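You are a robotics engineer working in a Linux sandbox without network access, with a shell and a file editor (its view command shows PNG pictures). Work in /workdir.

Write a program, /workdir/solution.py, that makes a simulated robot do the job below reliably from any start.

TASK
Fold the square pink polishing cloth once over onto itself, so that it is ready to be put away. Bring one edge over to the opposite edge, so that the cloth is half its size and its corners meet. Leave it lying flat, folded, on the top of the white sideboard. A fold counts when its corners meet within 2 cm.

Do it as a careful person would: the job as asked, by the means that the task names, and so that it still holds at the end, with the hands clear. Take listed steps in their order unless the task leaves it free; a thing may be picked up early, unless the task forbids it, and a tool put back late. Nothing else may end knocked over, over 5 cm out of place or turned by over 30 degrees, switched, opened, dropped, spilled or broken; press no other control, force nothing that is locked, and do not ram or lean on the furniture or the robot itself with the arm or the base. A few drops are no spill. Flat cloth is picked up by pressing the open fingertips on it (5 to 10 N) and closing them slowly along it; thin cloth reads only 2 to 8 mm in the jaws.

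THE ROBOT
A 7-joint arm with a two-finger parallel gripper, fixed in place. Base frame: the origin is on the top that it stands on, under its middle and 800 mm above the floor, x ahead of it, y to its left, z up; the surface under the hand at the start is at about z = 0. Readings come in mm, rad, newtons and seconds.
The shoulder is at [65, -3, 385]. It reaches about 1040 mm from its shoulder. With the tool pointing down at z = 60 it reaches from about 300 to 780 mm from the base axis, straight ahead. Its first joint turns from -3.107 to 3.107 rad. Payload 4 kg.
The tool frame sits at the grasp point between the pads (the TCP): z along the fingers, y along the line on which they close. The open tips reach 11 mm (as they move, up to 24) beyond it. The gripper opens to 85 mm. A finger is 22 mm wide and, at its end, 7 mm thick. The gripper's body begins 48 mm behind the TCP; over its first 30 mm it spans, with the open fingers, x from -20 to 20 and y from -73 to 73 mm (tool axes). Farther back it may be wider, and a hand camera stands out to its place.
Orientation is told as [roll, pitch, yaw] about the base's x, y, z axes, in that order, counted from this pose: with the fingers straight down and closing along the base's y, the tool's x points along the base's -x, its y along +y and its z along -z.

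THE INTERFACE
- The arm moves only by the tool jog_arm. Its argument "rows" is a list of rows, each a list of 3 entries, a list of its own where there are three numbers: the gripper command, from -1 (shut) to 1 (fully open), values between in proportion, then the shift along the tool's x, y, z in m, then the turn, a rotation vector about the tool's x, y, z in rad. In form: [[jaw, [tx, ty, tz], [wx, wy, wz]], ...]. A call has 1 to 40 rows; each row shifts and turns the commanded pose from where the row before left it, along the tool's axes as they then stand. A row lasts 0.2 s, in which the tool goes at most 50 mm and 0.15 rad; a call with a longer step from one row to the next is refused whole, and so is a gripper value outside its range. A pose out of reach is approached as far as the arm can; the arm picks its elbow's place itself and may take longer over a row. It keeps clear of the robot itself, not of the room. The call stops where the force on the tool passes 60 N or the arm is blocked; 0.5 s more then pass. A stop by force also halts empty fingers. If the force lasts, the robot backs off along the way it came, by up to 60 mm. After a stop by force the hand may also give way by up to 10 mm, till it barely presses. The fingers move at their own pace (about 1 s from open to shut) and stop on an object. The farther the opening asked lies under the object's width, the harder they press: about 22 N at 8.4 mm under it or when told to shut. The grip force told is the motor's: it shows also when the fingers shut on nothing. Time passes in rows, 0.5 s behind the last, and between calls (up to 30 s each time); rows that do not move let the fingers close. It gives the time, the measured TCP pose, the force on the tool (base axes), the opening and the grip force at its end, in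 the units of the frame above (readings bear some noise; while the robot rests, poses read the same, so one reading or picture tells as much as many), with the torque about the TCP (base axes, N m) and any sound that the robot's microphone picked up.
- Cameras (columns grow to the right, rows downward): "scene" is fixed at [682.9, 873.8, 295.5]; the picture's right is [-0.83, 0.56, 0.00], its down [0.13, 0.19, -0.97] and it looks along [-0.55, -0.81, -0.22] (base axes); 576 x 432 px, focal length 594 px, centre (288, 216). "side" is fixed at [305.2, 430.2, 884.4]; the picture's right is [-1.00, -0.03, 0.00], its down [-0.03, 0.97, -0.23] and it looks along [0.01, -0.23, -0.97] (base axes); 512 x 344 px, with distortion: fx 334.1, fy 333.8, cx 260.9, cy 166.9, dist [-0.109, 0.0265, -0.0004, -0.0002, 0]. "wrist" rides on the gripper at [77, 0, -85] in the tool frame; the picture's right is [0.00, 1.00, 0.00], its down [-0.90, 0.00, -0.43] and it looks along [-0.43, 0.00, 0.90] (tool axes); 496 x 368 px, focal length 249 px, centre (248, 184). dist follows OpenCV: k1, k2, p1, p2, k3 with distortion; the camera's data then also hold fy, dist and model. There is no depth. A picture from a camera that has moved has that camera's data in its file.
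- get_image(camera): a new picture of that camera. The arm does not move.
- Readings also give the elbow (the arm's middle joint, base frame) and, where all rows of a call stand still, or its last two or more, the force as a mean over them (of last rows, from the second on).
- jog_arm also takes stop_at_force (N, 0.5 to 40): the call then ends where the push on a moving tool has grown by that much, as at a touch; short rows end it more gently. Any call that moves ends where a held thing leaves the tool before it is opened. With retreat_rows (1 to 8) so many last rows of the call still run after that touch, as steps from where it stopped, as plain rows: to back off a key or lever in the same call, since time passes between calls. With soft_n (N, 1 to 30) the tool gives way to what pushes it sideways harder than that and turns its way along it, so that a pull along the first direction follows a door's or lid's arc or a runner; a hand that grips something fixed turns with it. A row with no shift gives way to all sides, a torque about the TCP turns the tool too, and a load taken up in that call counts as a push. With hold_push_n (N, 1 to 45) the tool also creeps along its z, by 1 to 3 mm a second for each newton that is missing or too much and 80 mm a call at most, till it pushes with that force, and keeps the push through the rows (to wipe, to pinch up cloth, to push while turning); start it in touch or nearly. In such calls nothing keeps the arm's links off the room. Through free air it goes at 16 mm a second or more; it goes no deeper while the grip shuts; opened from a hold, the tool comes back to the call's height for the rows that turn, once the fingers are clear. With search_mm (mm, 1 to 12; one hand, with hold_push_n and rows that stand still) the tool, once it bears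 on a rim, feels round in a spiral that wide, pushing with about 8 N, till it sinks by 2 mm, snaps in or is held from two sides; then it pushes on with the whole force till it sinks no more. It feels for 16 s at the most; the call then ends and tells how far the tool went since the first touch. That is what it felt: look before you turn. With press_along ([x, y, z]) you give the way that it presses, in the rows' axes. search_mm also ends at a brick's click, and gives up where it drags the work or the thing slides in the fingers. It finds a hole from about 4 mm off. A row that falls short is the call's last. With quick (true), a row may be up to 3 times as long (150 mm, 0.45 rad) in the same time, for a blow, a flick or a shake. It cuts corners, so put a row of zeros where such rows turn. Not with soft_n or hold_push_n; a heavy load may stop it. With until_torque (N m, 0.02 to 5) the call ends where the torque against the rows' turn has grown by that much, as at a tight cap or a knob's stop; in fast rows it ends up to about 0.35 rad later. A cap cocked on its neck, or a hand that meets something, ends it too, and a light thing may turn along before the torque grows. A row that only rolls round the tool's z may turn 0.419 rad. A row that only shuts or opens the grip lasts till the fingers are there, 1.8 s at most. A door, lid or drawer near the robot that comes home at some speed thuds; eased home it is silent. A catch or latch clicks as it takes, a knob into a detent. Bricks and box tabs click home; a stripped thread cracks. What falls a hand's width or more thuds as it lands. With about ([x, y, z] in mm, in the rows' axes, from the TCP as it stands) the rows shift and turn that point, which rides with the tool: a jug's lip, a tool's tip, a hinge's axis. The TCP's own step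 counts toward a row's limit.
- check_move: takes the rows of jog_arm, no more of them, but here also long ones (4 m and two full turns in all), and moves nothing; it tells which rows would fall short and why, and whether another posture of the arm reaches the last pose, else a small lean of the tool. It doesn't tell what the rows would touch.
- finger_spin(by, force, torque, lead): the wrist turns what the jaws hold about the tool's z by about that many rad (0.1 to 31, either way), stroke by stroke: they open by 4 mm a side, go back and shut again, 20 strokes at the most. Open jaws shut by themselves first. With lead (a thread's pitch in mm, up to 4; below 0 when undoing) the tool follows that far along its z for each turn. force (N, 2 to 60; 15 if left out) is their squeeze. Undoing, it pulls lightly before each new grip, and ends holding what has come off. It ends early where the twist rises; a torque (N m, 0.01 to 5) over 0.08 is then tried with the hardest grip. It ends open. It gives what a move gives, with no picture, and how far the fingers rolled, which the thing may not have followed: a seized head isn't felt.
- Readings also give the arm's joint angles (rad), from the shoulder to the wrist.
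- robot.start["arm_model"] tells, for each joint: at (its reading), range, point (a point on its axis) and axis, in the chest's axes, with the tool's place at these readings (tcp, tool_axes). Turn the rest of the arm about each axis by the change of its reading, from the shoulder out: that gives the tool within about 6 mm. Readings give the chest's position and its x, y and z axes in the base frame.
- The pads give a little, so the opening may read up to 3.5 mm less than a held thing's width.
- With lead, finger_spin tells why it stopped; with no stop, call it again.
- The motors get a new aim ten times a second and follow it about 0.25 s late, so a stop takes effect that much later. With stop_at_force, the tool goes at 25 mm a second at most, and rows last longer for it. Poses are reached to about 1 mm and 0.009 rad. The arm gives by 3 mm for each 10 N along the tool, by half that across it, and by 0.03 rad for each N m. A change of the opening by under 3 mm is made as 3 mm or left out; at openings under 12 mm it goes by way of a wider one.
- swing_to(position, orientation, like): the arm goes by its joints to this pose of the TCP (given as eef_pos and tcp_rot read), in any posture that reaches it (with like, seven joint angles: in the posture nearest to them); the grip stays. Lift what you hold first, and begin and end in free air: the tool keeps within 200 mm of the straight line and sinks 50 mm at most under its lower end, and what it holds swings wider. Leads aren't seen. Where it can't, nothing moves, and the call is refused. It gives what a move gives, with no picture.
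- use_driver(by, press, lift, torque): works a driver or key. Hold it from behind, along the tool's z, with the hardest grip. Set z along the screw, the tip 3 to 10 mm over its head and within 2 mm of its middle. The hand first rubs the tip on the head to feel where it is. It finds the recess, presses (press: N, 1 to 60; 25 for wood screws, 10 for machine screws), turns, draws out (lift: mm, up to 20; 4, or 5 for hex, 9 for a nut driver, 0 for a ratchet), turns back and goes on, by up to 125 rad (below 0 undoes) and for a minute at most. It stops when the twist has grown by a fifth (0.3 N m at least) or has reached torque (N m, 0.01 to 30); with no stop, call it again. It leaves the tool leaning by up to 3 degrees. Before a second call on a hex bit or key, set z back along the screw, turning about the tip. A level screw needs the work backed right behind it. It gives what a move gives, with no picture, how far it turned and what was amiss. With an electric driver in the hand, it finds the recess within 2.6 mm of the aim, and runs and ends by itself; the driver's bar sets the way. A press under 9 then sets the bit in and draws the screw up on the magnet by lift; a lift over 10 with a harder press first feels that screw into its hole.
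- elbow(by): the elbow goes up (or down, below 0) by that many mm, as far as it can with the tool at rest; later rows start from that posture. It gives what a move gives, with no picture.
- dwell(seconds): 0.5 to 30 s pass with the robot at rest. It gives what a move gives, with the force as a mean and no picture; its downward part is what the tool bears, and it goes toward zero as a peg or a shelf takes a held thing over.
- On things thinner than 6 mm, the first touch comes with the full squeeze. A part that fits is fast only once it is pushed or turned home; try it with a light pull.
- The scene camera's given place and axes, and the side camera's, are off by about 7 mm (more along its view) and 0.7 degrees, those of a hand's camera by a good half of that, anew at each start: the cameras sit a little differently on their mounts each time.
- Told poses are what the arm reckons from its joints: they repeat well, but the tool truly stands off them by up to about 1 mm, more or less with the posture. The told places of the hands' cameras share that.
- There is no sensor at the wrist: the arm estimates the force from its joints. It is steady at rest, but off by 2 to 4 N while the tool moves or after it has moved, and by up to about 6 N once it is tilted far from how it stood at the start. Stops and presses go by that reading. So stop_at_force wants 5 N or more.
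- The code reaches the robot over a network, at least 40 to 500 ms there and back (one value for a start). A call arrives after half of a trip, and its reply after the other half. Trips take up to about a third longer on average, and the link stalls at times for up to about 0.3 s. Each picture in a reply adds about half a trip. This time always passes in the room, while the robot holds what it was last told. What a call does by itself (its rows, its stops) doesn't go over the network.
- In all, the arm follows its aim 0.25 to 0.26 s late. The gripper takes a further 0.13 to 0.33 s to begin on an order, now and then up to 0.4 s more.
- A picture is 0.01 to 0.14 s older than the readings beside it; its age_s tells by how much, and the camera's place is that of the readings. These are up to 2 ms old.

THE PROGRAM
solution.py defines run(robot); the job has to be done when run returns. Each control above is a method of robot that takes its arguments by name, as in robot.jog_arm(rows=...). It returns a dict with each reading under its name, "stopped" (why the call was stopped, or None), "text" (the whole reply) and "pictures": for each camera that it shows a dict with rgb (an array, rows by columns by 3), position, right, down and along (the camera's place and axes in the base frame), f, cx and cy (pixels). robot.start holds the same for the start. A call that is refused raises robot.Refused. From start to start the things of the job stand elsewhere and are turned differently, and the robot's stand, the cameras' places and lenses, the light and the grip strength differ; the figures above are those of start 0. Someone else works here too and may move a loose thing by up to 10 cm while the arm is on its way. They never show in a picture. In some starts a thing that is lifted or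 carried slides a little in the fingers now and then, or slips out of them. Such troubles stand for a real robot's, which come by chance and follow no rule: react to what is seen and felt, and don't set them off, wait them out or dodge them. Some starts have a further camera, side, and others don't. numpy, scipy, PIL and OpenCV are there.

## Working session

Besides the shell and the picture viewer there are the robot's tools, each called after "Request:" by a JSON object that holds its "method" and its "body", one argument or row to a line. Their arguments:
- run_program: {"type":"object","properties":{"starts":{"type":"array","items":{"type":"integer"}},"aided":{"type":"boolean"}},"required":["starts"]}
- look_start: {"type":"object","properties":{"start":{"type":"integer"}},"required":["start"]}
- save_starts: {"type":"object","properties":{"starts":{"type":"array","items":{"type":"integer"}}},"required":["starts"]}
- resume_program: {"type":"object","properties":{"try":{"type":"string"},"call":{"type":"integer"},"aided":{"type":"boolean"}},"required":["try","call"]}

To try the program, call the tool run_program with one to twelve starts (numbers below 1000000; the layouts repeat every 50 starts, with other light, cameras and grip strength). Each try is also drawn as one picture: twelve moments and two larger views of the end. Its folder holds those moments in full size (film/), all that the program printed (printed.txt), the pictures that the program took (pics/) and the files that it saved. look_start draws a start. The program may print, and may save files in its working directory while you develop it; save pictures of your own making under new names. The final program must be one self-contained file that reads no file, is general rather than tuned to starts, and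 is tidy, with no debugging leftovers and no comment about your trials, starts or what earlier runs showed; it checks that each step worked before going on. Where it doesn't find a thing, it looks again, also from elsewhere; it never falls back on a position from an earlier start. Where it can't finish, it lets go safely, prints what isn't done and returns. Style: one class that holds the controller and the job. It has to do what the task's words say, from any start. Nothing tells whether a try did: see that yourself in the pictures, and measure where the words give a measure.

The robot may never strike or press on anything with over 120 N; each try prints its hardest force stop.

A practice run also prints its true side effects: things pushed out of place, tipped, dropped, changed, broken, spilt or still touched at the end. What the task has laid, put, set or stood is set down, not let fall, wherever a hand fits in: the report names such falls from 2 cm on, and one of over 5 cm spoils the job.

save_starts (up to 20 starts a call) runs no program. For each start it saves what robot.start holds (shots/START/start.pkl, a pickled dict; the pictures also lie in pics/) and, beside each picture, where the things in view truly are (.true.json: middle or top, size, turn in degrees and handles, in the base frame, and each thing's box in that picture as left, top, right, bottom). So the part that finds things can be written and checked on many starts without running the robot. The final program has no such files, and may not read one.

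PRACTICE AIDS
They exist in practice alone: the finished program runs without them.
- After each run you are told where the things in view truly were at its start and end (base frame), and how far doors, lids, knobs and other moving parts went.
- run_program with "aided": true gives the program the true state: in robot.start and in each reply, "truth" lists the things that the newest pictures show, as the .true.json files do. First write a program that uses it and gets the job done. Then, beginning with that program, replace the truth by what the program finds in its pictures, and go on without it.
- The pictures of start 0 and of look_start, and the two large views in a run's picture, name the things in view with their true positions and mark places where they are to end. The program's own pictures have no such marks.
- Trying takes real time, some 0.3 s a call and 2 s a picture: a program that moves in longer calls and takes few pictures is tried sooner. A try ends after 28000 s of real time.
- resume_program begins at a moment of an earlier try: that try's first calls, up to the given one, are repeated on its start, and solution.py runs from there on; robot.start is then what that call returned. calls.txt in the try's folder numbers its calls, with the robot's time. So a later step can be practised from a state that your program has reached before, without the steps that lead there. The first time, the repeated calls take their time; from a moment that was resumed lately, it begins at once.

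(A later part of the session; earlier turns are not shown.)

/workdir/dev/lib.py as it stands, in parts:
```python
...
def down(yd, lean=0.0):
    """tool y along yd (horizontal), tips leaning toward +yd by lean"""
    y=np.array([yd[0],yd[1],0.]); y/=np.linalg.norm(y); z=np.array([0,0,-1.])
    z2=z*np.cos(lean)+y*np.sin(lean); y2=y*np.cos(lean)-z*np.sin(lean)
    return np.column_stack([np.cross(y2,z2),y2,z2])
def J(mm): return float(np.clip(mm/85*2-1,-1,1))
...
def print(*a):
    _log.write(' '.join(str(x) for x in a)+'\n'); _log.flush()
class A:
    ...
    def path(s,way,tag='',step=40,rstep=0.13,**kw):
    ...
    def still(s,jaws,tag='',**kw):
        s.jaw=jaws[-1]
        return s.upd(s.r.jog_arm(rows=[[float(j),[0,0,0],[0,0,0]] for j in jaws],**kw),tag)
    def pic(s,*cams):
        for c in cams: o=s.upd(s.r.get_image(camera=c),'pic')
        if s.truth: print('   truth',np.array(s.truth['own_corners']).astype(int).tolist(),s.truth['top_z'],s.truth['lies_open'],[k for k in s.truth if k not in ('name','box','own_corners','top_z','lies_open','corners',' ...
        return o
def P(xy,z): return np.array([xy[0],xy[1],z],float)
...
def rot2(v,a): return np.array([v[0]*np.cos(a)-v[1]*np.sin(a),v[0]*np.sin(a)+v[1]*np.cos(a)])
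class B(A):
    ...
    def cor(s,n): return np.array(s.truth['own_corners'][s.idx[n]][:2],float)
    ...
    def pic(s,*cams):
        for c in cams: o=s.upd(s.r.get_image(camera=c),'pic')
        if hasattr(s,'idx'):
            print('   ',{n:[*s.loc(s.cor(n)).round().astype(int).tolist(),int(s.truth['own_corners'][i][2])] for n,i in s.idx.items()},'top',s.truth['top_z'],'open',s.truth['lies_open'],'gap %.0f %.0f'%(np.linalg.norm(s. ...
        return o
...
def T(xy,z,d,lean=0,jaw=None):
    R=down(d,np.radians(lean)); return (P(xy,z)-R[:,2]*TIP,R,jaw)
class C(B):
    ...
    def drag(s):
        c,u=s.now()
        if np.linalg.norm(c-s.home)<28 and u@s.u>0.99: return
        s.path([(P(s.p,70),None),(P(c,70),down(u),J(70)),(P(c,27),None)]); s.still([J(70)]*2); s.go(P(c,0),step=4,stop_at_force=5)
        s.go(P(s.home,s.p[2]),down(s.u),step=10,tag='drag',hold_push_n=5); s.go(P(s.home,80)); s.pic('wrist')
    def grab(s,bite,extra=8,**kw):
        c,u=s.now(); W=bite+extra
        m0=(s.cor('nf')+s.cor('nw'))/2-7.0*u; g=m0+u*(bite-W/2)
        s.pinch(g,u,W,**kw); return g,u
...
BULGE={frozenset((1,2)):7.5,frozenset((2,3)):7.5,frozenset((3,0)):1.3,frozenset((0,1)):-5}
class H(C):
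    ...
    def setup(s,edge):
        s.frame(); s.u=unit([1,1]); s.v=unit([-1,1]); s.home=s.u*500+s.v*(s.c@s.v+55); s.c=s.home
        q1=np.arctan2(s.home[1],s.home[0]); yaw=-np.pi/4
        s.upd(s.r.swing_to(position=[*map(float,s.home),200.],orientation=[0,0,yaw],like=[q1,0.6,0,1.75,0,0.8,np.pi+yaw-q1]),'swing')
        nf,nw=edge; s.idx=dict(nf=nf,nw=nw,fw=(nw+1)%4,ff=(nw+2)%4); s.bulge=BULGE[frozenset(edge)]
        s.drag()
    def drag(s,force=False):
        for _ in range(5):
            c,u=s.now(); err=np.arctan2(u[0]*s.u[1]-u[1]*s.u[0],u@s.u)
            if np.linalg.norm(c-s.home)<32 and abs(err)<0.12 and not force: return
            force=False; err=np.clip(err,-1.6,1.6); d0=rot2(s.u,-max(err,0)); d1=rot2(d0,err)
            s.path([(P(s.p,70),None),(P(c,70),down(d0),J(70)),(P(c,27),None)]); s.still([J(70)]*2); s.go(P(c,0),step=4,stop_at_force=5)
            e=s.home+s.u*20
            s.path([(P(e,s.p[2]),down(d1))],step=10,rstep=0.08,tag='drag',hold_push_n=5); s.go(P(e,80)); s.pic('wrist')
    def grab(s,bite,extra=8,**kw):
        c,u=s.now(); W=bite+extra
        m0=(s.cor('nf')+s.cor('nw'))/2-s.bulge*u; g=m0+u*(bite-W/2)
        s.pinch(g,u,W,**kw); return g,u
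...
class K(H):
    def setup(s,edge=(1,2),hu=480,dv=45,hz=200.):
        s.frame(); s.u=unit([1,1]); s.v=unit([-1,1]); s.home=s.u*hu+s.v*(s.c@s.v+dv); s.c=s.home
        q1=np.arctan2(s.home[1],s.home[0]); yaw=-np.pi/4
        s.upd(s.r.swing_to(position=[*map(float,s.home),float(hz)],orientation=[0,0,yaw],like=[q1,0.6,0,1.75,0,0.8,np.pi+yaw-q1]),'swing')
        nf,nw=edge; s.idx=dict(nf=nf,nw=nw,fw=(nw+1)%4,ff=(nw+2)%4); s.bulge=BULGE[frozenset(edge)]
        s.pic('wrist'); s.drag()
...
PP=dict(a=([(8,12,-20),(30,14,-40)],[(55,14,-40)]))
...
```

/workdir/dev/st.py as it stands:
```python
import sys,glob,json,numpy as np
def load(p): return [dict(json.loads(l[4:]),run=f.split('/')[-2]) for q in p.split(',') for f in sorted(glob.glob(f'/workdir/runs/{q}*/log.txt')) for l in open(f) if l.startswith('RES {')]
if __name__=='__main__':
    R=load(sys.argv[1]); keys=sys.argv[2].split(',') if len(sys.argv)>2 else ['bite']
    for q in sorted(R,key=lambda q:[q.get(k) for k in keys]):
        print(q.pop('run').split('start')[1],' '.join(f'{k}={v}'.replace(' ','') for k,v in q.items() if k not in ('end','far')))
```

```bash
cd /workdir; cat >> dev/lib.py <<'E'
EDGES=[(1,2),(2,3),(3,0),(0,1)]
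def four(robot,draw,N=4,first=None):
    import zlib
    rng=np.random.default_rng(zlib.crc32(robot.start['pictures']['scene']['rgb'].tobytes())+SEED)
    e0=int(rng.choice([0,0,1,3])) if first is None else first
    a=K(robot); a.setup(edge=EDGES[e0],hu=490,hz=110); dirn=int(rng.choice([-1,1]))
    def rel(n,g,u,m):
        d=a.cor(n)-g; return [round(float(d@u)),m*round(float(d@rot2(u,np.pi/2))),int(a.truth['own_corners'][a.idx[n]][2])]
    for t in range(N):
        e=(e0+dirn*t)%4; nf,nw=EDGES[e]; a.idx=dict(nf=nf,nw=nw,fw=(nw+1)%4,ff=(nw+2)%4); a.bulge=BULGE[frozenset(EDGES[e])]
        a.drag(); m=1 if e%2==0 else -1; order=('nw','nf')[::m]
        q=draw(rng); q.update(e=e,t=t,pre=[a.truth['top_z'],a.truth['lies_open']])
        g,u=a.grab(q['bite'],q.get('extra',8),off=m*q['off'],n=q.get('n',8),f=q.get('f',6)); q['w']=a.last['width']; a.pic('wrist')
        go=lambda pts,**kw:a.path([T(g+u*x,h,u,l) for x,h,l in pts],step=q.get('step',8),**kw)
        pa=PP[q.get('path','a')]
        go(pa[0]); a.pic('wrist'); q['A']=[rel(n,g,u,m) for n in order]
        go(pa[1]); a.pic('wrist','scene'); q['B']=[rel(n,g,u,m) for n in order]; q['ok']=''.join('Y' if b[0]>45 else 'n' for b in q['B'])
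        go([(35,20,-25),(5,16,0),(-15,10,8),(-25,5,8)]); a.still([J(25)]*2); a.go(P(g,60),down(u)); a.go(P(a.home,200)); a.pic('wrist')
        q['post']=[a.truth['top_z'],a.truth['lies_open']]
        print('RES',json.dumps(q))
        if a.truth['lies_open']<0.93: break
E
cat > dev/e16.py <<'E'
SEED=16
def draw(r):
    U=lambda a,b:round(float(r.uniform(a,b)),1)
    return dict(bite=U(19,26),off=U(-16,-3))
def run(robot): four(robot,draw)
E
cat dev/lib.py dev/e16.py > solution.py
```

```text
(no output)
```

Request:
{"method": "run_program", "body": {
  "starts": [656,706,756,806,856,906,956,1006,1056,1106,1156,1206],
  "aided": true
}}

```text
start 656: the program ran to its end; ended at 177 s after 82 calls; force stops 0; side effects: none; picture: runs/020_start656/film.png
truly, at the start (base frame, mm): polishing cloth middle [439.0, 309.0, 1.0], its own corners [[431.0, 484.0, 1.0], [268.0, 309.0, 1.0], [443.0, 143.0, 1.0], [606.0, 317.0, 1.0]], 100% lying open; sideboard top top [406.0, 301.0, 0.0], turned -135.0 degrees
truly, at the end (base frame, mm): polishing cloth middle [349.0, 296.0, 2.0], its own corners [[348.0, 123.0, 1.0], [516.0, 289.0, 1.0], [350.0, 460.0, 1.0], [184.0, 292.0, 1.0]], 96% lying open; sideboard top top [406.0, 301.0, 0.0], turned -135.0 degrees; second right findings cabinet drawer middle [700.0, 438.0, 175.0], slid to 0.0 (shut 0.0, open 125.0); top right findings cabinet drawer middle [700.0, 438.0, 248.0], slid to 0.0 (shut 0.0, open 125.0); third right findings cabinet drawer middle [700.0, 438.0, 102.0], slid to 0.0 (shut 0.0, open 125.0); top sideboard drawer middle [359.0, 348.0, -170.0], slid to 0.0 (shut 0.0, open 308.0); bottom right findings cabinet drawer middle [700.0, 438.0, 29.0], slid to 0.0 (shut 0.0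, open 125.0)
truly, parts that move: top sideboard drawer slides from 0 (shut) to 308 (open) mm: 0 at the start, 0 to 0 on the way, 0 at the end; third right findings cabinet drawer slides from 0 (shut) to 125 (open) mm: 0 at the start, 0 to 0 on the way, 0 at the end; second right findings cabinet drawer slides from 0 (shut) to 125 (open) mm: 0 at the start, 0 to 0 on the way, 0 at the end; bottom right findings cabinet drawer slides from 0 (shut) to 125 (open) mm: 0 at the start, 0 to 0 on the way, 0 at the end; top right findings cabinet drawer slides from 0 (shut) to 125 (open) mm: 0 at the start, 0 to 0 on the way, 0 at the end

start 706: the program ran to its end; ended at 155 s after 82 calls; force stops 0; side effects: none; picture: runs/020_start706/film.png
truly, at the start (base frame, mm): polishing cloth middle [439.0, 309.0, 1.0], its own corners [[432.0, 484.0, 1.0], [268.0, 309.0, 1.0], [443.0, 142.0, 1.0], [606.0, 317.0, 1.0]], 100% lying open; sideboard top top [406.0, 301.0, 0.0], turned -135.0 degrees; top sideboard drawer middle [359.0, 348.0, -170.0], slid to 0.0 (shut 0.0, open 308.0)
truly, at the end (base frame, mm): polishing cloth middle [346.0, 285.0, 2.0], its own corners [[357.0, 457.0, 1.0], [181.0, 298.0, 1.0], [333.0, 122.0, 1.0], [512.0, 277.0, 1.0]], 96% lying open; sideboard top top [406.0, 301.0, 0.0], turned -135.0 degrees; second right findings cabinet drawer middle [700.0, 438.0, 175.0], slid to 0.0 (shut 0.0, open 125.0); top right findings cabinet drawer middle [700.0, 438.0, 248.0], slid to 0.0 (shut 0.0, open 125.0); third right findings cabinet drawer middle [700.0, 438.0, 102.0], slid to 0.0 (shut 0.0, open 125.0); top sideboard drawer middle [359.0, 348.0, -170.0], slid to 0.0 (shut 0.0, open 308.0); bottom right findings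 cabinet drawer middle [700.0, 438.0, 29.0], slid to 0.0 (shut 0.0, open 125.0); top third findings cabinet drawer middle [768.0, 507.0, 248.0], slid to 0.0 (shut 0.0, open 125.0)
truly, parts that move: top sideboard drawer slides from 0 (shut) to 308 (open) mm: 0 at the start, 0 to 0 on the way, 0 at the end; third right findings cabinet drawer slides from 0 (shut) to 125 (open) mm: 0 at the start, 0 to 0 on the way, 0 at the end; second right findings cabinet drawer slides from 0 (shut) to 125 (open) mm: 0 at the start, 0 to 0 on the way, 0 at the end; bottom right findings cabinet drawer slides from 0 (shut) to 125 (open) mm: 0 at the start, 0 to 0 on the way, 0 at the end; top right findings cabinet drawer slides from 0 (shut) to 125 (open) mm: 0 at the start, 0 to 0 on the way, 0 at the end; middle sideboard drawer slides from 0 (shut) to 308 (open) mm: 0 at the start, 0 to 0 on the way, 0 at the end; top third findings cabinet drawer slides from 0 (shut) to 125 (open) mm: 0 at the start, 0 to 0 on the way, 0 at the end

start 756: the program ran to its end; ended at 150 s after 82 calls; force stops 0; side effects: none; picture: runs/020_start756/film.png
truly, at the start (base frame, mm): polishing cloth middle [439.0, 309.0, 1.0], its own corners [[432.0, 484.0, 1.0], [268.0, 309.0, 1.0], [443.0, 142.0, 1.0], [606.0, 317.0, 1.0]], 100% lying open; sideboard top top [406.0, 301.0, 0.0], turned -135.0 degrees; top sideboard drawer middle [359.0, 348.0, -170.0], slid to 0.0 (shut 0.0, open 308.0)
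truly, at the end (base frame, mm): polishing cloth middle [350.0, 291.0, 2.0], its own corners [[361.0, 464.0, 1.0], [184.0, 307.0, 1.0], [338.0, 127.0, 1.0], [516.0, 283.0, 1.0]], 97% lying open; sideboard top top [406.0, 301.0, 0.0], turned -135.0 degrees; second right findings cabinet drawer middle [700.0, 438.0, 175.0], slid to 0.0 (shut 0.0, open 125.0); top right findings cabinet drawer middle [700.0, 438.0, 248.0], slid to 0.0 (shut 0.0, open 125.0); third right findings cabinet drawer middle [700.0, 438.0, 102.0], slid to 0.0 (shut 0.0, open 125.0); top sideboard drawer middle [359.0, 348.0, -170.0], slid to 0.0 (shut 0.0, open 308.0); bottom right findings cabinet drawer middle [700.0, 438.0, 29.0], slid to 0.0 (shut 0.0, open 125.0); second third findings cabinet drawer middle [768.0, 507.0, 175.0], slid to 0.0 (shut 0.0, open 125.0); top third findings cabinet drawer middle [768.0, 507.0, 248.0], slid to 0.0 (shut 0.0, open 125.0); third third findings cabinet drawer middle [768.0, 507.0, 102.0], slid to 0.0 (shut 0.0, open 125.0)
truly, parts that move: top sideboard drawer slides from 0 (shut) to 308 (open) mm: 0 at the start, 0 to 0 on the way, 0 at the end; third right findings cabinet drawer slides from 0 (shut) to 125 (open) mm: 0 at the start, 0 to 0 on the way, 0 at the end; second right findings cabinet drawer slides from 0 (shut) to 125 (open) mm: 0 at the start, 0 to 0 on the way, 0 at the end; bottom right findings cabinet drawer slides from 0 (shut) to 125 (open) mm: 0 at the start, 0 to 0 on the way, 0 at the end; top right findings cabinet drawer slides from 0 (shut) to 125 (open) mm: 0 at the start, 0 to 0 on the way, 0 at the end; third third findings cabinet drawer slides from 0 (shut) to 125 (open) mm: 0 at the start, 0 to 0 on the way, 0 at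 the end; second third findings cabinet drawer slides from 0 (shut) to 125 (open) mm: 0 at the start, 0 to 0 on the way, 0 at the end; bottom third findings cabinet drawer slides from 0 (shut) to 125 (open) mm: 0 at the start, 0 to 0 on the way, 0 at the end

start 806: the program ran to its end; ended at 164 s after 82 calls; force stops 0; side effects: none; picture: runs/020_start806/film.png
truly, at the start (base frame, mm): polishing cloth middle [439.0, 309.0, 1.0], its own corners [[432.0, 484.0, 1.0], [268.0, 309.0, 1.0], [443.0, 142.0, 1.0], [606.0, 317.0, 1.0]], 100% lying open; sideboard top top [406.0, 301.0, 0.0], turned -135.0 degrees; top sideboard drawer middle [359.0, 348.0, -170.0], slid to 0.0 (shut 0.0, open 308.0)
truly, at the end (base frame, mm): polishing cloth middle [357.0, 301.0, 2.0], its own corners [[499.0, 267.0, 1.0], [377.0, 467.0, 1.0], [194.0, 314.0, 1.0], [348.0, 137.0, 1.0]], 94% lying open; sideboard top top [406.0, 301.0, 0.0], turned -135.0 degrees; second right findings cabinet drawer middle [700.0, 438.0, 175.0], slid to 0.0 (shut 0.0, open 125.0); top right findings cabinet drawer middle [700.0, 438.0, 248.0], slid to 0.0 (shut 0.0, open 125.0); third right findings cabinet drawer middle [700.0, 438.0, 102.0], slid to 0.0 (shut 0.0, open 125.0); top sideboard drawer middle [359.0, 348.0, -170.0], slid to 0.0 (shut 0.0, open 308.0); bottom right findings cabinet drawer middle [700.0, 438.0, 29.0], slid to 0.0 (shut 0.0, open 125.0); second third findings cabinet drawer middle [768.0, 507.0, 175.0], slid to 0.0 (shut 0.0, open 125.0); top third findings cabinet drawer middle [768.0, 507.0, 248.0], slid to 0.0 (shut 0.0, open 125.0); third third findings cabinet drawer middle [768.0, 507.0, 102.0], slid to 0.0 (shut 0.0, open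 125.0)
truly, parts that move: top sideboard drawer slides from 0 (shut) to 308 (open) mm: 0 at the start, 0 to 0 on the way, 0 at the end; third right findings cabinet drawer slides from 0 (shut) to 125 (open) mm: 0 at the start, 0 to 0 on the way, 0 at the end; second right findings cabinet drawer slides from 0 (shut) to 125 (open) mm: 0 at the start, 0 to 0 on the way, 0 at the end; bottom right findings cabinet drawer slides from 0 (shut) to 125 (open) mm: 0 at the start, 0 to 0 on the way, 0 at the end; top right findings cabinet drawer slides from 0 (shut) to 125 (open) mm: 0 at the start, 0 to 0 on the way, 0 at the end; third third findings cabinet drawer slides from 0 (shut) to 125 (open) mm: 0 at the start, 0 to 0 on the way, 0 at the end; second third findings cabinet drawer slides from 0 (shut) to 125 (open) mm: 0 at the start, 0 to 0 on the way, 0 at the end; bottom third findings cabinet drawer slides from 0 (shut) to 125 (open) mm: 0 at the start, 0 to 0 on the way, 0 at the end

start 856: the program ran to its end; ended at 159 s after 82 calls; force stops 0; side effects: none; picture: runs/020_start856/film.png
truly, at the start (base frame, mm): polishing cloth middle [439.0, 309.0, 1.0], its own corners [[431.0, 484.0, 1.0], [268.0, 309.0, 1.0], [443.0, 143.0, 1.0], [606.0, 317.0, 1.0]], 100% lying open; sideboard top top [406.0, 301.0, 0.0], turned -135.0 degrees; top right findings cabinet drawer middle [700.0, 438.0, 248.0], slid to 0.0 (shut 0.0, open 125.0); second right findings cabinet drawer middle [700.0, 438.0, 175.0], slid to 0.0 (shut 0.0, open 125.0); third right findings cabinet drawer middle [700.0, 438.0, 102.0], slid to 0.0 (shut 0.0, open 125.0); bottom right findings cabinet drawer middle [700.0, 438.0, 29.0], slid to 0.0 (shut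 0.0, open 125.0); top third findings cabinet drawer middle [768.0, 507.0, 248.0], slid to 0.0 (shut 0.0, open 125.0); second third findings cabinet drawer middle [768.0, 507.0, 175.0], slid to 0.0 (shut 0.0, open 125.0); third third findings cabinet drawer middle [768.0, 507.0, 102.0], slid to 0.0 (shut 0.0, open 125.0); top sideboard drawer middle [359.0, 348.0, -170.0], slid to 0.0 (shut 0.0, open 308.0); bottom third findings cabinet drawer middle [768.0, 507.0, 29.0], slid to 0.0 (shut 0.0, open 125.0)
truly, at the end (base frame, mm): polishing cloth middle [347.0, 292.0, 2.0], its own corners [[520.0, 289.0, 1.0], [355.0, 460.0, 1.0], [183.0, 296.0, 1.0], [345.0, 127.0, 1.0]], 96% lying open; sideboard top top [406.0, 301.0, 0.0], turned -135.0 degrees; second right findings cabinet drawer middle [700.0, 438.0, 175.0], slid to 0.0 (shut 0.0, open 125.0); top right findings cabinet drawer middle [700.0, 438.0, 248.0], slid to 0.0 (shut 0.0, open 125.0); third right findings cabinet drawer middle [700.0, 438.0, 102.0], slid to 0.0 (shut 0.0, open 125.0); top sideboard drawer middle [359.0, 348.0, -170.0], slid to 0.0 (shut 0.0, open 308.0); bottom right findings cabinet drawer middle [700.0, 438.0, 29.0], slid to 0.0 (shut 0.0, open 125.0); second third findings cabinet drawer middle [768.0, 507.0, 175.0], slid to 0.0 (shut 0.0, open 125.0); top third findings cabinet drawer middle [768.0, 507.0, 248.0], slid to 0.0 (shut 0.0, open 125.0); third third findings cabinet drawer middle [768.0, 507.0, 102.0], slid to 0.0 (shut 0.0, open 125.0)
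truly, parts that move: top right findings cabinet drawer slides from 0 (shut) to 125 (open) mm: 0 at the start, 0 to 0 on the way, 0 at the end; second right findings cabinet drawer slides from 0 (shut) to 125 (open) mm: 0 at the start, 0 to 0 on the way, 0 at the end; third right findings cabinet drawer slides from 0 (shut) to 125 (open) mm: 0 at the start, 0 to 0 on the way, 0 at the end; bottom right findings cabinet drawer slides from 0 (shut) to 125 (open) mm: 0 at the start, 0 to 0 on the way, 0 at the end; top third findings cabinet drawer slides from 0 (shut) to 125 (open) mm: 0 at the start, 0 to 0 on the way, 0 at the end; second third findings cabinet drawer slides from 0 (shut) to 125 (open) mm: 0 at the start, 0 to 0 on the way, 0 at the end; third third findings cabinet drawer slides from 0 (shut) to 125 (open) mm: 0 at the start, 0 to 0 on the way, 0 at the end; top sideboard drawer slides from 0 (shut) to 308 (open) mm: 0 at the start, 0 to 0 on the way, 0 at the end

start 906: the program ran to its end; ended at 155 s after 82 calls; force stops 0; side effects: none; picture: runs/020_start906/film.png
truly, at the start (base frame, mm): polishing cloth middle [439.0, 309.0, 1.0], its own corners [[432.0, 484.0, 1.0], [268.0, 309.0, 1.0], [443.0, 142.0, 1.0], [606.0, 317.0, 1.0]], 100% lying open; sideboard top top [406.0, 301.0, 0.0], turned -135.0 degrees; top right findings cabinet drawer middle [700.0, 438.0, 248.0], slid to 0.0 (shut 0.0, open 125.0); second right findings cabinet drawer middle [700.0, 438.0, 175.0], slid to 0.0 (shut 0.0, open 125.0); third right findings cabinet drawer middle [700.0, 438.0, 102.0], slid to 0.0 (shut 0.0, open 125.0); top sideboard drawer middle [359.0, 348.0, -170.0], slid to 0.0 (shut 0.0, open 308.0); bottom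 right findings cabinet drawer middle [700.0, 438.0, 29.0], slid to 0.0 (shut 0.0, open 125.0); top third findings cabinet drawer middle [768.0, 507.0, 248.0], slid to 0.0 (shut 0.0, open 125.0); second third findings cabinet drawer middle [768.0, 507.0, 175.0], slid to 0.0 (shut 0.0, open 125.0); third third findings cabinet drawer middle [768.0, 507.0, 102.0], slid to 0.0 (shut 0.0, open 125.0)
truly, at the end (base frame, mm): polishing cloth middle [352.0, 292.0, 2.0], its own corners [[367.0, 121.0, 1.0], [518.0, 302.0, 1.0], [338.0, 455.0, 1.0], [189.0, 277.0, 1.0]], 96% lying open; sideboard top top [406.0, 301.0, 0.0], turned -135.0 degrees; second right findings cabinet drawer middle [700.0, 438.0, 175.0], slid to 0.0 (shut 0.0, open 125.0); top right findings cabinet drawer middle [700.0, 438.0, 248.0], slid to 0.0 (shut 0.0, open 125.0); third right findings cabinet drawer middle [700.0, 438.0, 102.0], slid to 0.0 (shut 0.0, open 125.0); top sideboard drawer middle [359.0, 348.0, -170.0], slid to 0.0 (shut 0.0, open 308.0); bottom right findings cabinet drawer middle [700.0, 438.0, 29.0], slid to 0.0 (shut 0.0, open 125.0); second third findings cabinet drawer middle [768.0, 507.0, 175.0], slid to 0.0 (shut 0.0, open 125.0); top third findings cabinet drawer middle [768.0, 507.0, 248.0], slid to 0.0 (shut 0.0, open 125.0); third third findings cabinet drawer middle [768.0, 507.0, 102.0], slid to 0.0 (shut 0.0, open 125.0)
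truly, parts that move: top right findings cabinet drawer slides from 0 (shut) to 125 (open) mm: 0 at the start, 0 to 0 on the way, 0 at the end; second right findings cabinet drawer slides from 0 (shut) to 125 (open) mm: 0 at the start, 0 to 0 on the way, 0 at the end; third right findings cabinet drawer slides from 0 (shut) to 125 (open) mm: 0 at the start, 0 to 0 on the way, 0 at the end; top sideboard drawer slides from 0 (shut) to 308 (open) mm: 0 at the start, 0 to 0 on the way, 0 at the end; bottom right findings cabinet drawer slides from 0 (shut) to 125 (open) mm: 0 at the start, 0 to 0 on the way, 0 at the end; top third findings cabinet drawer slides from 0 (shut) to 125 (open) mm: 0 at the start, 0 to 0 on the way, 0 at the end; second third findings cabinet drawer slides from 0 (shut) to 125 (open) mm: 0 at the start, 0 to 0 on the way, 0 at the end; third third findings cabinet drawer slides from 0 (shut) to 125 (open) mm: 0 at the start, 0 to 0 on the way, 0 at the end

start 956: the program ran to its end; ended at 174 s after 82 calls; force stops 0; side effects: none; picture: runs/020_start956/film.png
truly, at the start (base frame, mm): polishing cloth middle [439.0, 309.0, 1.0], its own corners [[431.0, 484.0, 1.0], [268.0, 309.0, 1.0], [443.0, 143.0, 1.0], [606.0, 317.0, 1.0]], 100% lying open; sideboard top top [406.0, 301.0, 0.0], turned -135.0 degrees; top sideboard drawer middle [359.0, 348.0, -170.0], slid to 0.0 (shut 0.0, open 308.0); second right findings cabinet drawer middle [700.0, 438.0, 175.0], slid to 0.0 (shut 0.0, open 125.0); top right findings cabinet drawer middle [700.0, 438.0, 248.0], slid to 0.0 (shut 0.0, open 125.0); third right findings cabinet drawer middle [700.0, 438.0, 102.0], slid to 0.0 (shut 0.0, open 125.0); bottom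 right findings cabinet drawer middle [700.0, 438.0, 29.0], slid to 0.0 (shut 0.0, open 125.0)
truly, at the end (base frame, mm): polishing cloth middle [343.0, 293.0, 2.0], its own corners [[517.0, 290.0, 1.0], [353.0, 461.0, 1.0], [179.0, 298.0, 1.0], [342.0, 128.0, 1.0]], 97% lying open; sideboard top top [406.0, 301.0, 0.0], turned -135.0 degrees; second right findings cabinet drawer middle [700.0, 438.0, 175.0], slid to 0.0 (shut 0.0, open 125.0); top right findings cabinet drawer middle [700.0, 438.0, 248.0], slid to 0.0 (shut 0.0, open 125.0); third right findings cabinet drawer middle [700.0, 438.0, 102.0], slid to 0.0 (shut 0.0, open 125.0); top sideboard drawer middle [359.0, 348.0, -170.0], slid to 0.0 (shut 0.0, open 308.0); bottom right findings cabinet drawer middle [700.0, 438.0, 29.0], slid to 0.0 (shut 0.0, open 125.0); second third findings cabinet drawer middle [768.0, 507.0, 175.0], slid to 0.0 (shut 0.0, open 125.0); top third findings cabinet drawer middle [768.0, 507.0, 248.0], slid to 0.0 (shut 0.0, open 125.0); third third findings cabinet drawer middle [768.0, 507.0, 102.0], slid to 0.0 (shut 0.0, open 125.0)
truly, parts that move: top sideboard drawer slides from 0 (shut) to 308 (open) mm: 0 at the start, 0 to 0 on the way, 0 at the end; second right findings cabinet drawer slides from 0 (shut) to 125 (open) mm: 0 at the start, 0 to 0 on the way, 0 at the end; top right findings cabinet drawer slides from 0 (shut) to 125 (open) mm: 0 at the start, 0 to 0 on the way, 0 at the end; third right findings cabinet drawer slides from 0 (shut) to 125 (open) mm: 0 at the start, 0 to 0 on the way, 0 at the end; bottom right findings cabinet drawer slides from 0 (shut) to 125 (open) mm: 0 at the start, 0 to 0 on the way, 0 at the end; third third findings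 cabinet drawer slides from 0 (shut) to 125 (open) mm: 0 at the start, 0 to 0 on the way, 0 at the end; second third findings cabinet drawer slides from 0 (shut) to 125 (open) mm: 0 at the start, 0 to 0 on the way, 0 at the end; bottom third findings cabinet drawer slides from 0 (shut) to 125 (open) mm: 0 at the start, 0 to 0 on the way, 0 at the end

start 1006: the program ran to its end; ended at 147 s after 82 calls; force stops 0; side effects: none; picture: runs/020_start1006/film.png
truly, at the start (base frame, mm): polishing cloth middle [439.0, 309.0, 1.0], its own corners [[431.0, 484.0, 1.0], [268.0, 309.0, 1.0], [443.0, 143.0, 1.0], [606.0, 317.0, 1.0]], 100% lying open; sideboard top top [406.0, 301.0, 0.0], turned -135.0 degrees; top sideboard drawer middle [359.0, 348.0, -170.0], slid to 0.0 (shut 0.0, open 308.0); second right findings cabinet drawer middle [700.0, 438.0, 175.0], slid to 0.0 (shut 0.0, open 125.0); top right findings cabinet drawer middle [700.0, 438.0, 248.0], slid to 0.0 (shut 0.0, open 125.0); third right findings cabinet drawer middle [700.0, 438.0, 102.0], slid to 0.0 (shut 0.0, open 125.0); bottom right findings cabinet drawer middle [700.0, 438.0, 29.0], slid to 0.0 (shut 0.0, open 125.0)
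truly, at the end (base frame, mm): polishing cloth middle [361.0, 293.0, 2.0], its own corners [[189.0, 269.0, 1.0], [376.0, 125.0, 1.0], [524.0, 313.0, 1.0], [336.0, 456.0, 1.0]], 97% lying open; sideboard top top [406.0, 301.0, 0.0], turned -135.0 degrees; second right findings cabinet drawer middle [700.0, 438.0, 175.0], slid to 0.0 (shut 0.0, open 125.0); top right findings cabinet drawer middle [700.0, 438.0, 248.0], slid to 0.0 (shut 0.0, open 125.0); third right findings cabinet drawer middle [700.0, 438.0, 102.0], slid to 0.0 (shut 0.0, open 125.0); top sideboard drawer middle [359.0, 348.0, -170.0], slid to 0.0 (shut 0.0, open 308.0); bottom right findings cabinet drawer middle [700.0, 438.0, 29.0], slid to 0.0 (shut 0.0, open 125.0); second third findings cabinet drawer middle [768.0, 507.0, 175.0], slid to 0.0 (shut 0.0, open 125.0); top third findings cabinet drawer middle [768.0, 507.0, 248.0], slid to 0.0 (shut 0.0, open 125.0); third third findings cabinet drawer middle [768.0, 507.0, 102.0], slid to 0.0 (shut 0.0, open 125.0)
truly, parts that move: top sideboard drawer slides from 0 (shut) to 308 (open) mm: 0 at the start, 0 to 0 on the way, 0 at the end; second right findings cabinet drawer slides from 0 (shut) to 125 (open) mm: 0 at the start, 0 to 0 on the way, 0 at the end; top right findings cabinet drawer slides from 0 (shut) to 125 (open) mm: 0 at the start, 0 to 0 on the way, 0 at the end; third right findings cabinet drawer slides from 0 (shut) to 125 (open) mm: 0 at the start, 0 to 0 on the way, 0 at the end; bottom right findings cabinet drawer slides from 0 (shut) to 125 (open) mm: 0 at the start, 0 to 0 on the way, 0 at the end; third third findings cabinet drawer slides from 0 (shut) to 125 (open) mm: 0 at the start, 0 to 0 on the way, 0 at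 the end; second third findings cabinet drawer slides from 0 (shut) to 125 (open) mm: 0 at the start, 0 to 0 on the way, 0 at the end; bottom third findings cabinet drawer slides from 0 (shut) to 125 (open) mm: 0 at the start, 0 to 0 on the way, 0 at the end

start 1056: the program ran to its end; ended at 143 s after 82 calls; force stops 0; side effects: none; picture: runs/020_start1056/film.png
truly, at the start (base frame, mm): polishing cloth middle [439.0, 309.0, 1.0], its own corners [[431.0, 484.0, 1.0], [268.0, 309.0, 1.0], [443.0, 143.0, 1.0], [606.0, 317.0, 1.0]], 100% lying open; sideboard top top [406.0, 301.0, 0.0], turned -135.0 degrees; second right findings cabinet drawer middle [700.0, 438.0, 175.0], slid to 0.0 (shut 0.0, open 125.0); top right findings cabinet drawer middle [700.0, 438.0, 248.0], slid to 0.0 (shut 0.0, open 125.0); third right findings cabinet drawer middle [700.0, 438.0, 102.0], slid to 0.0 (shut 0.0, open 125.0); bottom right findings cabinet drawer middle [700.0, 438.0, 29.0], slid to 0.0 (shut 0.0, open 125.0); second third findings cabinet drawer middle [768.0, 507.0, 175.0], slid to 0.0 (shut 0.0, open 125.0); top third findings cabinet drawer middle [768.0, 507.0, 248.0], slid to 0.0 (shut 0.0, open 125.0); top sideboard drawer middle [359.0, 348.0, -170.0], slid to 0.0 (shut 0.0, open 308.0); third third findings cabinet drawer middle [768.0, 507.0, 102.0], slid to 0.0 (shut 0.0, open 125.0); bottom third findings cabinet drawer middle [768.0, 507.0, 29.0], slid to 0.0 (shut 0.0, open 125.0)
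truly, at the end (base frame, mm): polishing cloth middle [359.0, 286.0, 2.0], its own corners [[190.0, 269.0, 1.0], [367.0, 123.0, 1.0], [522.0, 304.0, 1.0], [335.0, 449.0, 1.0]], 94% lying open; sideboard top top [406.0, 301.0, 0.0], turned -135.0 degrees; second right findings cabinet drawer middle [700.0, 438.0, 175.0], slid to 0.0 (shut 0.0, open 125.0); top right findings cabinet drawer middle [700.0, 438.0, 248.0], slid to 0.0 (shut 0.0, open 125.0); third right findings cabinet drawer middle [700.0, 438.0, 102.0], slid to 0.0 (shut 0.0, open 125.0); top sideboard drawer middle [359.0, 348.0, -170.0], slid to 0.0 (shut 0.0, open 308.0); bottom right findings cabinet drawer middle [700.0, 438.0, 29.0], slid to 0.0 (shut 0.0, open 125.0); second third findings cabinet drawer middle [768.0, 507.0, 175.0], slid to 0.0 (shut 0.0, open 125.0); top third findings cabinet drawer middle [768.0, 507.0, 248.0], slid to 0.0 (shut 0.0, open 125.0); third third findings cabinet drawer middle [768.0, 507.0, 102.0], slid to 0.0 (shut 0.0, open 125.0)
truly, parts that move: second right findings cabinet drawer slides from 0 (shut) to 125 (open) mm: 0 at the start, 0 to 0 on the way, 0 at the end; top right findings cabinet drawer slides from 0 (shut) to 125 (open) mm: 0 at the start, 0 to 0 on the way, 0 at the end; third right findings cabinet drawer slides from 0 (shut) to 125 (open) mm: 0 at the start, 0 to 0 on the way, 0 at the end; bottom right findings cabinet drawer slides from 0 (shut) to 125 (open) mm: 0 at the start, 0 to 0 on the way, 0 at the end; second third findings cabinet drawer slides from 0 (shut) to 125 (open) mm: 0 at the start, 0 to 0 on the way, 0 at the end; top third findings cabinet drawer slides from 0 (shut) to 125 (open) mm: 0 at the start, 0 to 0 on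 the way, 0 at the end; top sideboard drawer slides from 0 (shut) to 308 (open) mm: 0 at the start, 0 to 0 on the way, 0 at the end; third third findings cabinet drawer slides from 0 (shut) to 125 (open) mm: 0 at the start, 0 to 0 on the way, 0 at the end

start 1106: the program ran to its end; ended at 130 s after 82 calls; force stops 0; side effects: none; picture: runs/020_start1106/film.png
truly, at the start (base frame, mm): polishing cloth middle [439.0, 309.0, 1.0], its own corners [[431.0, 484.0, 1.0], [268.0, 309.0, 1.0], [443.0, 143.0, 1.0], [606.0, 317.0, 1.0]], 100% lying open; sideboard top top [406.0, 301.0, 0.0], turned -135.0 degrees
truly, at the end (base frame, mm): polishing cloth middle [356.0, 289.0, 2.0], its own corners [[184.0, 277.0, 1.0], [353.0, 125.0, 1.0], [520.0, 295.0, 1.0], [344.0, 454.0, 1.0]], 95% lying open; sideboard top top [406.0, 301.0, 0.0], turned -135.0 degrees; second right findings cabinet drawer middle [700.0, 438.0, 175.0], slid to 0.0 (shut 0.0, open 125.0); top right findings cabinet drawer middle [700.0, 438.0, 248.0], slid to 0.0 (shut 0.0, open 125.0); third right findings cabinet drawer middle [700.0, 438.0, 102.0], slid to 0.0 (shut 0.0, open 125.0); top sideboard drawer middle [359.0, 348.0, -170.0], slid to 0.0 (shut 0.0, open 308.0); bottom right findings cabinet drawer middle [700.0, 438.0, 29.0], slid to 0.0 (shut 0.0, open 125.0); second third findings cabinet drawer middle [768.0, 507.0, 175.0], slid to 0.0 (shut 0.0, open 125.0); top third findings cabinet drawer middle [768.0, 507.0, 248.0], slid to 0.0 (shut 0.0, open 125.0); third third findings cabinet drawer middle [768.0, 507.0, 102.0], slid to 0.0 (shut 0.0, open 125.0)
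truly, parts that move: top sideboard drawer slides from 0 (shut) to 308 (open) mm: 0 at the start, 0 to 0 on the way, 0 at the end; third right findings cabinet drawer slides from 0 (shut) to 125 (open) mm: 0 at the start, 0 to 0 on the way, 0 at the end; second right findings cabinet drawer slides from 0 (shut) to 125 (open) mm: 0 at the start, 0 to 0 on the way, 0 at the end; bottom right findings cabinet drawer slides from 0 (shut) to 125 (open) mm: 0 at the start, 0 to 0 on the way, 0 at the end; top right findings cabinet drawer slides from 0 (shut) to 125 (open) mm: 0 at the start, 0 to 0 on the way, 0 at the end; third third findings cabinet drawer slides from 0 (shut) to 125 (open) mm: 0 at the start, 0 to 0 on the way, 0 at the end; second third findings cabinet drawer slides from 0 (shut) to 125 (open) mm: 0 at the start, 0 to 0 on the way, 0 at the end; bottom third findings cabinet drawer slides from 0 (shut) to 125 (open) mm: 0 at the start, 0 to 0 on the way, 0 at the end

start 1156: the program ran to its end; ended at 146 s after 72 calls; force stops 0; side effects: none; picture: runs/020_start1156/film.png
truly, at the start (base frame, mm): polishing cloth middle [439.0, 309.0, 1.0], its own corners [[431.0, 484.0, 1.0], [268.0, 309.0, 1.0], [443.0, 143.0, 1.0], [606.0, 317.0, 1.0]], 100% lying open; sideboard top top [406.0, 301.0, 0.0], turned -135.0 degrees; second right findings cabinet drawer middle [700.0, 438.0, 175.0], slid to 0.0 (shut 0.0, open 125.0); top right findings cabinet drawer middle [700.0, 438.0, 248.0], slid to 0.0 (shut 0.0, open 125.0); third right findings cabinet drawer middle [700.0, 438.0, 102.0], slid to 0.0 (shut 0.0, open 125.0); bottom right findings cabinet drawer middle [700.0, 438.0, 29.0], slid to 0.0 (shut 0.0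, open 125.0); second third findings cabinet drawer middle [768.0, 507.0, 175.0], slid to 0.0 (shut 0.0, open 125.0); top third findings cabinet drawer middle [768.0, 507.0, 248.0], slid to 0.0 (shut 0.0, open 125.0); third third findings cabinet drawer middle [768.0, 507.0, 102.0], slid to 0.0 (shut 0.0, open 125.0); bottom third findings cabinet drawer middle [768.0, 507.0, 29.0], slid to 0.0 (shut 0.0, open 125.0); top sideboard drawer middle [359.0, 348.0, -170.0], slid to 0.0 (shut 0.0, open 308.0); second second findings cabinet drawer middle [837.0, 575.0, 175.0], slid to 0.0 (shut 0.0, open 125.0); top second findings cabinet drawer middle [837.0, 575.0, 248.0], slid to 0.0 (shut 0.0, open 125.0); third second findings cabinet drawer middle [837.0, 575.0, 102.0], slid to 0.0 (shut 0.0, open 125.0)
truly, at the end (base frame, mm): polishing cloth middle [359.0, 298.0, 2.0], its own corners [[185.0, 296.0, 1.0], [396.0, 231.0, 1.0], [521.0, 286.0, 1.0], [362.0, 460.0, 1.0]], 90% lying open; sideboard top top [406.0, 301.0, 0.0], turned -135.0 degrees; second right findings cabinet drawer middle [700.0, 438.0, 175.0], slid to 0.0 (shut 0.0, open 125.0); top right findings cabinet drawer middle [700.0, 438.0, 248.0], slid to 0.0 (shut 0.0, open 125.0); third right findings cabinet drawer middle [700.0, 438.0, 102.0], slid to 0.0 (shut 0.0, open 125.0); top sideboard drawer middle [359.0, 348.0, -170.0], slid to 0.0 (shut 0.0, open 308.0); bottom right findings cabinet drawer middle [700.0, 438.0, 29.0], slid to 0.0 (shut 0.0, open 125.0); second third findings cabinet drawer middle [768.0, 507.0, 175.0], slid to 0.0 (shut 0.0, open 125.0); top third findings cabinet drawer middle [768.0, 507.0, 248.0], slid to 0.0 (shut 0.0, open 125.0); third third findings cabinet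 drawer middle [768.0, 507.0, 102.0], slid to 0.0 (shut 0.0, open 125.0)
truly, parts that move: second right findings cabinet drawer slides from 0 (shut) to 125 (open) mm: 0 at the start, 0 to 0 on the way, 0 at the end; top right findings cabinet drawer slides from 0 (shut) to 125 (open) mm: 0 at the start, 0 to 0 on the way, 0 at the end; third right findings cabinet drawer slides from 0 (shut) to 125 (open) mm: 0 at the start, 0 to 0 on the way, 0 at the end; bottom right findings cabinet drawer slides from 0 (shut) to 125 (open) mm: 0 at the start, 0 to 0 on the way, 0 at the end; second third findings cabinet drawer slides from 0 (shut) to 125 (open) mm: 0 at the start, 0 to 0 on the way, 0 at the end; top third findings cabinet drawer slides from 0 (shut) to 125 (open) mm: 0 at the start, 0 to 0 on the way, 0 at the end; third third findings cabinet drawer slides from 0 (shut) to 125 (open) mm: 0 at the start, 0 to 0 on the way, 0 at the end; bottom third findings cabinet drawer slides from 0 (shut) to 125 (open) mm: 0 at the start, 0 to 0 on the way, 0 at the end

start 1206: the program ran to its end; ended at 154 s after 82 calls; force stops 0; side effects: none; picture: runs/020_start1206/film.png
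truly, at the start (base frame, mm): polishing cloth middle [439.0, 309.0, 1.0], its own corners [[431.0, 484.0, 1.0], [268.0, 309.0, 1.0], [443.0, 143.0, 1.0], [606.0, 317.0, 1.0]], 100% lying open; sideboard top top [406.0, 301.0, 0.0], turned -135.0 degrees
truly, at the end (base frame, mm): polishing cloth middle [358.0, 294.0, 2.0], its own corners [[187.0, 276.0, 1.0], [369.0, 128.0, 1.0], [522.0, 310.0, 1.0], [339.0, 459.0, 1.0]], 96% lying open; sideboard top top [406.0, 301.0, 0.0], turned -135.0 degrees; second right findings cabinet drawer middle [700.0, 438.0, 175.0], slid to 0.0 (shut 0.0, open 125.0); top right findings cabinet drawer middle [700.0, 438.0, 248.0], slid to 0.0 (shut 0.0, open 125.0); third right findings cabinet drawer middle [700.0, 438.0, 102.0], slid to 0.0 (shut 0.0, open 125.0); top sideboard drawer middle [359.0, 348.0, -170.0], slid to 0.0 (shut 0.0, open 308.0); bottom right findings cabinet drawer middle [700.0, 438.0, 29.0], slid to 0.0 (shut 0.0, open 125.0); second third findings cabinet drawer middle [768.0, 507.0, 175.0], slid to 0.0 (shut 0.0, open 125.0); top third findings cabinet drawer middle [768.0, 507.0, 248.0], slid to 0.0 (shut 0.0, open 125.0); third third findings cabinet drawer middle [768.0, 507.0, 102.0], slid to 0.0 (shut 0.0, open 125.0)
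truly, parts that move: top sideboard drawer slides from 0 (shut) to 308 (open) mm: 0 at the start, 0 to 0 on the way, 0 at the end; third right findings cabinet drawer slides from 0 (shut) to 125 (open) mm: 0 at the start, 0 to 0 on the way, 0 at the end; second right findings cabinet drawer slides from 0 (shut) to 125 (open) mm: 0 at the start, 0 to 0 on the way, 0 at the end; bottom right findings cabinet drawer slides from 0 (shut) to 125 (open) mm: 0 at the start, 0 to 0 on the way, 0 at the end; top right findings cabinet drawer slides from 0 (shut) to 125 (open) mm: 0 at the start, 0 to 0 on the way, 0 at the end; third third findings cabinet drawer slides from 0 (shut) to 125 (open) mm: 0 at the start, 0 to 0 on the way, 0 at the end; second third findings cabinet drawer slides from 0 (shut) to 125 (open) mm: 0 at the start, 0 to 0 on the way, 0 at the end; bottom third findings cabinet drawer slides from 0 (shut) to 125 (open) mm: 0 at the start, 0 to 0 on the way, 0 at the end
```

```bash
cd /workdir; python3 - <<'E'
import sys; sys.path.insert(0,'dev')
from st import load
R=load('020')
for q in sorted(R,key=lambda q:(q['e'],q['off'])):
    print(q['run'][9:],'e',q['e'],'t',q['t'],'b',q['bite'],'o',q['off'],'w',q['w'],q['ok'],str(q['A']).replace(' ',''),str(q['B']).replace(' ',''),q['post'][0])
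E
```

```text
1056 e 0 t 0 b 21.7 o -15.6 w 1.9 YY [[7,-94,39],[2,129,30]] [[75,-98,10],[75,128,2]] 9.0
956 e 0 t 0 b 20.4 o -14.9 w 1.9 YY [[9,-96,39],[0,128,28]] [[76,-98,4],[69,127,2]] 9.0
906 e 0 t 1 b 25.8 o -14.2 w 6.9 Yn [[-3,-95,35],[-12,103,1]] [[83,-93,13],[-6,82,1]] 13.0
806 e 0 t 0 b 23.6 o -12.4 w 3.1 YY [[-2,-97,34],[-3,125,29]] [[74,-101,4],[70,128,1]] 10.0
1006 e 0 t 0 b 20.2 o -9.8 w 1.9 YY [[5,-101,39],[0,123,30]] [[75,-105,4],[74,122,2]] 9.0
856 e 0 t 0 b 23.8 o -9.5 w 1.9 YY [[1,-100,36],[0,122,33]] [[75,-104,4],[74,123,2]] 9.0
1206 e 0 t 0 b 25.6 o -8.9 w 7.6 nn [[-1,-101,38],[-14,112,1]] [[25,-98,51],[-10,96,1]] 13.0
1156 e 0 t 1 b 19.2 o -8.8 w 2.0 YY [[-7,-85,27],[-1,120,30]] [[48,-90,51],[73,121,2]] 13.0
706 e 0 t 3 b 25.0 o -6.0 w 6.6 Yn [[-4,-99,38],[-14,106,1]] [[48,-97,53],[-10,83,1]] 13.0
1106 e 0 t 0 b 21.2 o -5.5 w 1.5 YY [[6,-105,38],[1,118,30]] [[75,-108,8],[76,111,2]] 9.0
656 e 0 t 1 b 21.2 o -5.0 w 1.6 YY [[8,-111,34],[-3,115,30]] [[70,-112,9],[72,113,2]] 9.0
756 e 0 t 3 b 21.9 o -3.4 w 2.6 Yn [[-9,-103,27],[-11,104,1]] [[72,-108,8],[-8,87,1]] 9.0
656 e 1 t 0 b 22.4 o -15.6 w 1.6 nn [[-11,-88,7],[-12,120,2]] [[8,-83,4],[-6,106,2]] 9.0
1206 e 1 t 1 b 22.2 o -13.7 w 2.1 nn [[-11,-83,1],[-9,117,1]] [[-5,-64,1],[-6,103,1]] 10.0
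956 e 1 t 3 b 19.2 o -12.0 w 1.5 Yn [[1,-100,31],[-8,113,1]] [[71,-102,10],[-5,105,1]] 9.0
1106 e 1 t 1 b 20.8 o -11.8 w 1.5 nn [[1,-99,30],[-7,121,11]] [[4,-88,25],[-4,105,4]] 9.0
1006 e 1 t 1 b 23.7 o -10.1 w 1.6 Yn [[-6,-97,28],[-11,111,1]] [[74,-101,8],[-6,102,1]] 10.0
706 e 1 t 2 b 22.1 o -9.4 w 1.6 Yn [[-1,-102,30],[-8,109,1]] [[75,-103,2],[-1,99,0]] 9.0
756 e 1 t 2 b 20.0 o -8.9 w 1.7 Yn [[8,-102,36],[-6,110,1]] [[75,-103,2],[-3,101,1]] 9.0
1056 e 1 t 1 b 24.2 o -7.7 w 1.9 nn [[-4,-101,29],[-9,115,12]] [[-1,-87,23],[-4,100,7]] 9.0
806 e 1 t 3 b 20.6 o -6.6 w 1.8 nn [[-3,-102,26],[-8,114,12]] [[1,-89,23],[-5,98,7]] 18.0
856 e 1 t 3 b 22.7 o -4.7 w 3.2 nn [[-4,-103,25],[-12,106,1]] [[-3,-89,22],[-7,93,1]] 9.0
1156 e 1 t 0 b 25.4 o -4.5 w 7.0 nn [[-11,-100,20],[-8,99,1]] [[-2,-85,1],[8,91,1]] 12.0
906 e 1 t 2 b 25.9 o -3.5 w 6.0 nn [[-17,-90,1],[-7,91,1]] [[-11,-71,1],[6,84,1]] 13.0
706 e 2 t 1 b 21.3 o -14.1 w 1.6 nn [[-19,-73,1],[-15,117,1]] [[-6,-42,1],[-10,107,1]] 10.0
1106 e 2 t 2 b 20.9 o -12.6 w 1.5 Yn [[-13,-91,32],[-16,116,3]] [[85,-98,2],[-12,101,17]] 10.0
756 e 2 t 1 b 22.4 o -9.8 w 2.6 Yn [[12,-101,47],[-16,113,1]] [[74,-105,5],[-8,99,1]] 9.0
856 e 2 t 2 b 22.1 o -8.1 w 2.6 nn [[-20,-86,1],[-15,109,1]] [[-11,-59,1],[-7,97,1]] 9.0
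1206 e 2 t 2 b 24.5 o -7.6 w 2.1 Yn [[-2,-100,43],[-16,109,1]] [[84,-105,2],[-12,91,1]] 9.0
906 e 2 t 3 b 20.9 o -7.4 w 2.1 nn [[-20,-81,1],[-14,108,1]] [[-10,-54,1],[-10,89,1]] 12.0
656 e 2 t 3 b 25.0 o -6.4 w 4.8 nn [[-22,-83,1],[-20,106,6]] [[-15,-65,1],[-12,91,29]] 10.0
806 e 2 t 2 b 19.4 o -5.9 w 2.1 nn [[-19,-82,1],[-14,112,10]] [[-12,-59,1],[-6,100,31]] 17.0
956 e 2 t 2 b 19.1 o -5.9 w 1.9 nn [[-20,-91,1],[-15,109,1]] [[-13,-64,1],[-7,97,1]] 9.0
1056 e 2 t 2 b 24.0 o -5.4 w 1.9 nn [[-20,-82,18],[-18,107,9]] [[-10,-63,23],[-7,98,28]] 10.0
1006 e 2 t 2 b 22.9 o -3.7 w 2.4 Yn [[4,-107,45],[-16,107,1]] [[79,-109,4],[-12,91,1]] 9.0
1206 e 3 t 3 b 19.3 o -15.5 w 2.1 Yn [[-1,-90,45],[-17,119,1]] [[71,-94,7],[-14,103,1]] 10.0
656 e 3 t 2 b 22.4 o -11.3 w 3.2 Yn [[-22,-84,1],[-19,116,1]] [[90,-100,3],[-11,99,1]] 10.0
1006 e 3 t 3 b 24.0 o -10.6 w 1.9 Yn [[31,-103,40],[-20,113,1]] [[67,-102,6],[-13,100,1]] 9.0
906 e 3 t 0 b 25.6 o -10.1 w 7.1 nn [[-23,-89,1],[-24,109,1]] [[0,-84,1],[-15,94,1]] 14.0
806 e 3 t 1 b 24.8 o -9.3 w 6.6 Yn [[-12,-87,1],[-21,105,1]] [[51,-106,14],[-12,90,1]] 17.0
1106 e 3 t 3 b 24.9 o -9.1 w 6.4 nn [[-26,-84,1],[-21,106,1]] [[-17,-61,1],[-13,94,1]] 15.0
1056 e 3 t 3 b 25.8 o -7.3 w 7.1 Yn [[-13,-97,33],[-21,108,1]] [[64,-108,26],[-14,96,1]] 15.0
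1156 e 3 t 2 b 23.1 o -7.3 w 3.1 nY [[-24,-86,1],[-13,113,29]] [[-10,-76,1],[86,116,8]] 16.0
856 e 3 t 1 b 22.4 o -7.0 w 2.9 nn [[-23,-91,1],[-19,110,1]] [[-4,-82,3],[-11,96,1]] 9.0
956 e 3 t 1 b 21.7 o -6.3 w 1.9 nn [[-23,-92,1],[-19,107,1]] [[-4,-82,4],[-11,93,1]] 9.0
756 e 3 t 0 b 19.0 o -4.7 w 2.0 Yn [[28,-111,36],[-18,108,1]] [[83,-108,2],[-11,95,1]] 9.0
706 e 3 t 0 b 25.6 o -3.5 w 1.6 nn [[-26,-89,1],[-21,94,1]] [[-6,-81,1],[-10,80,1]] 10.0
```

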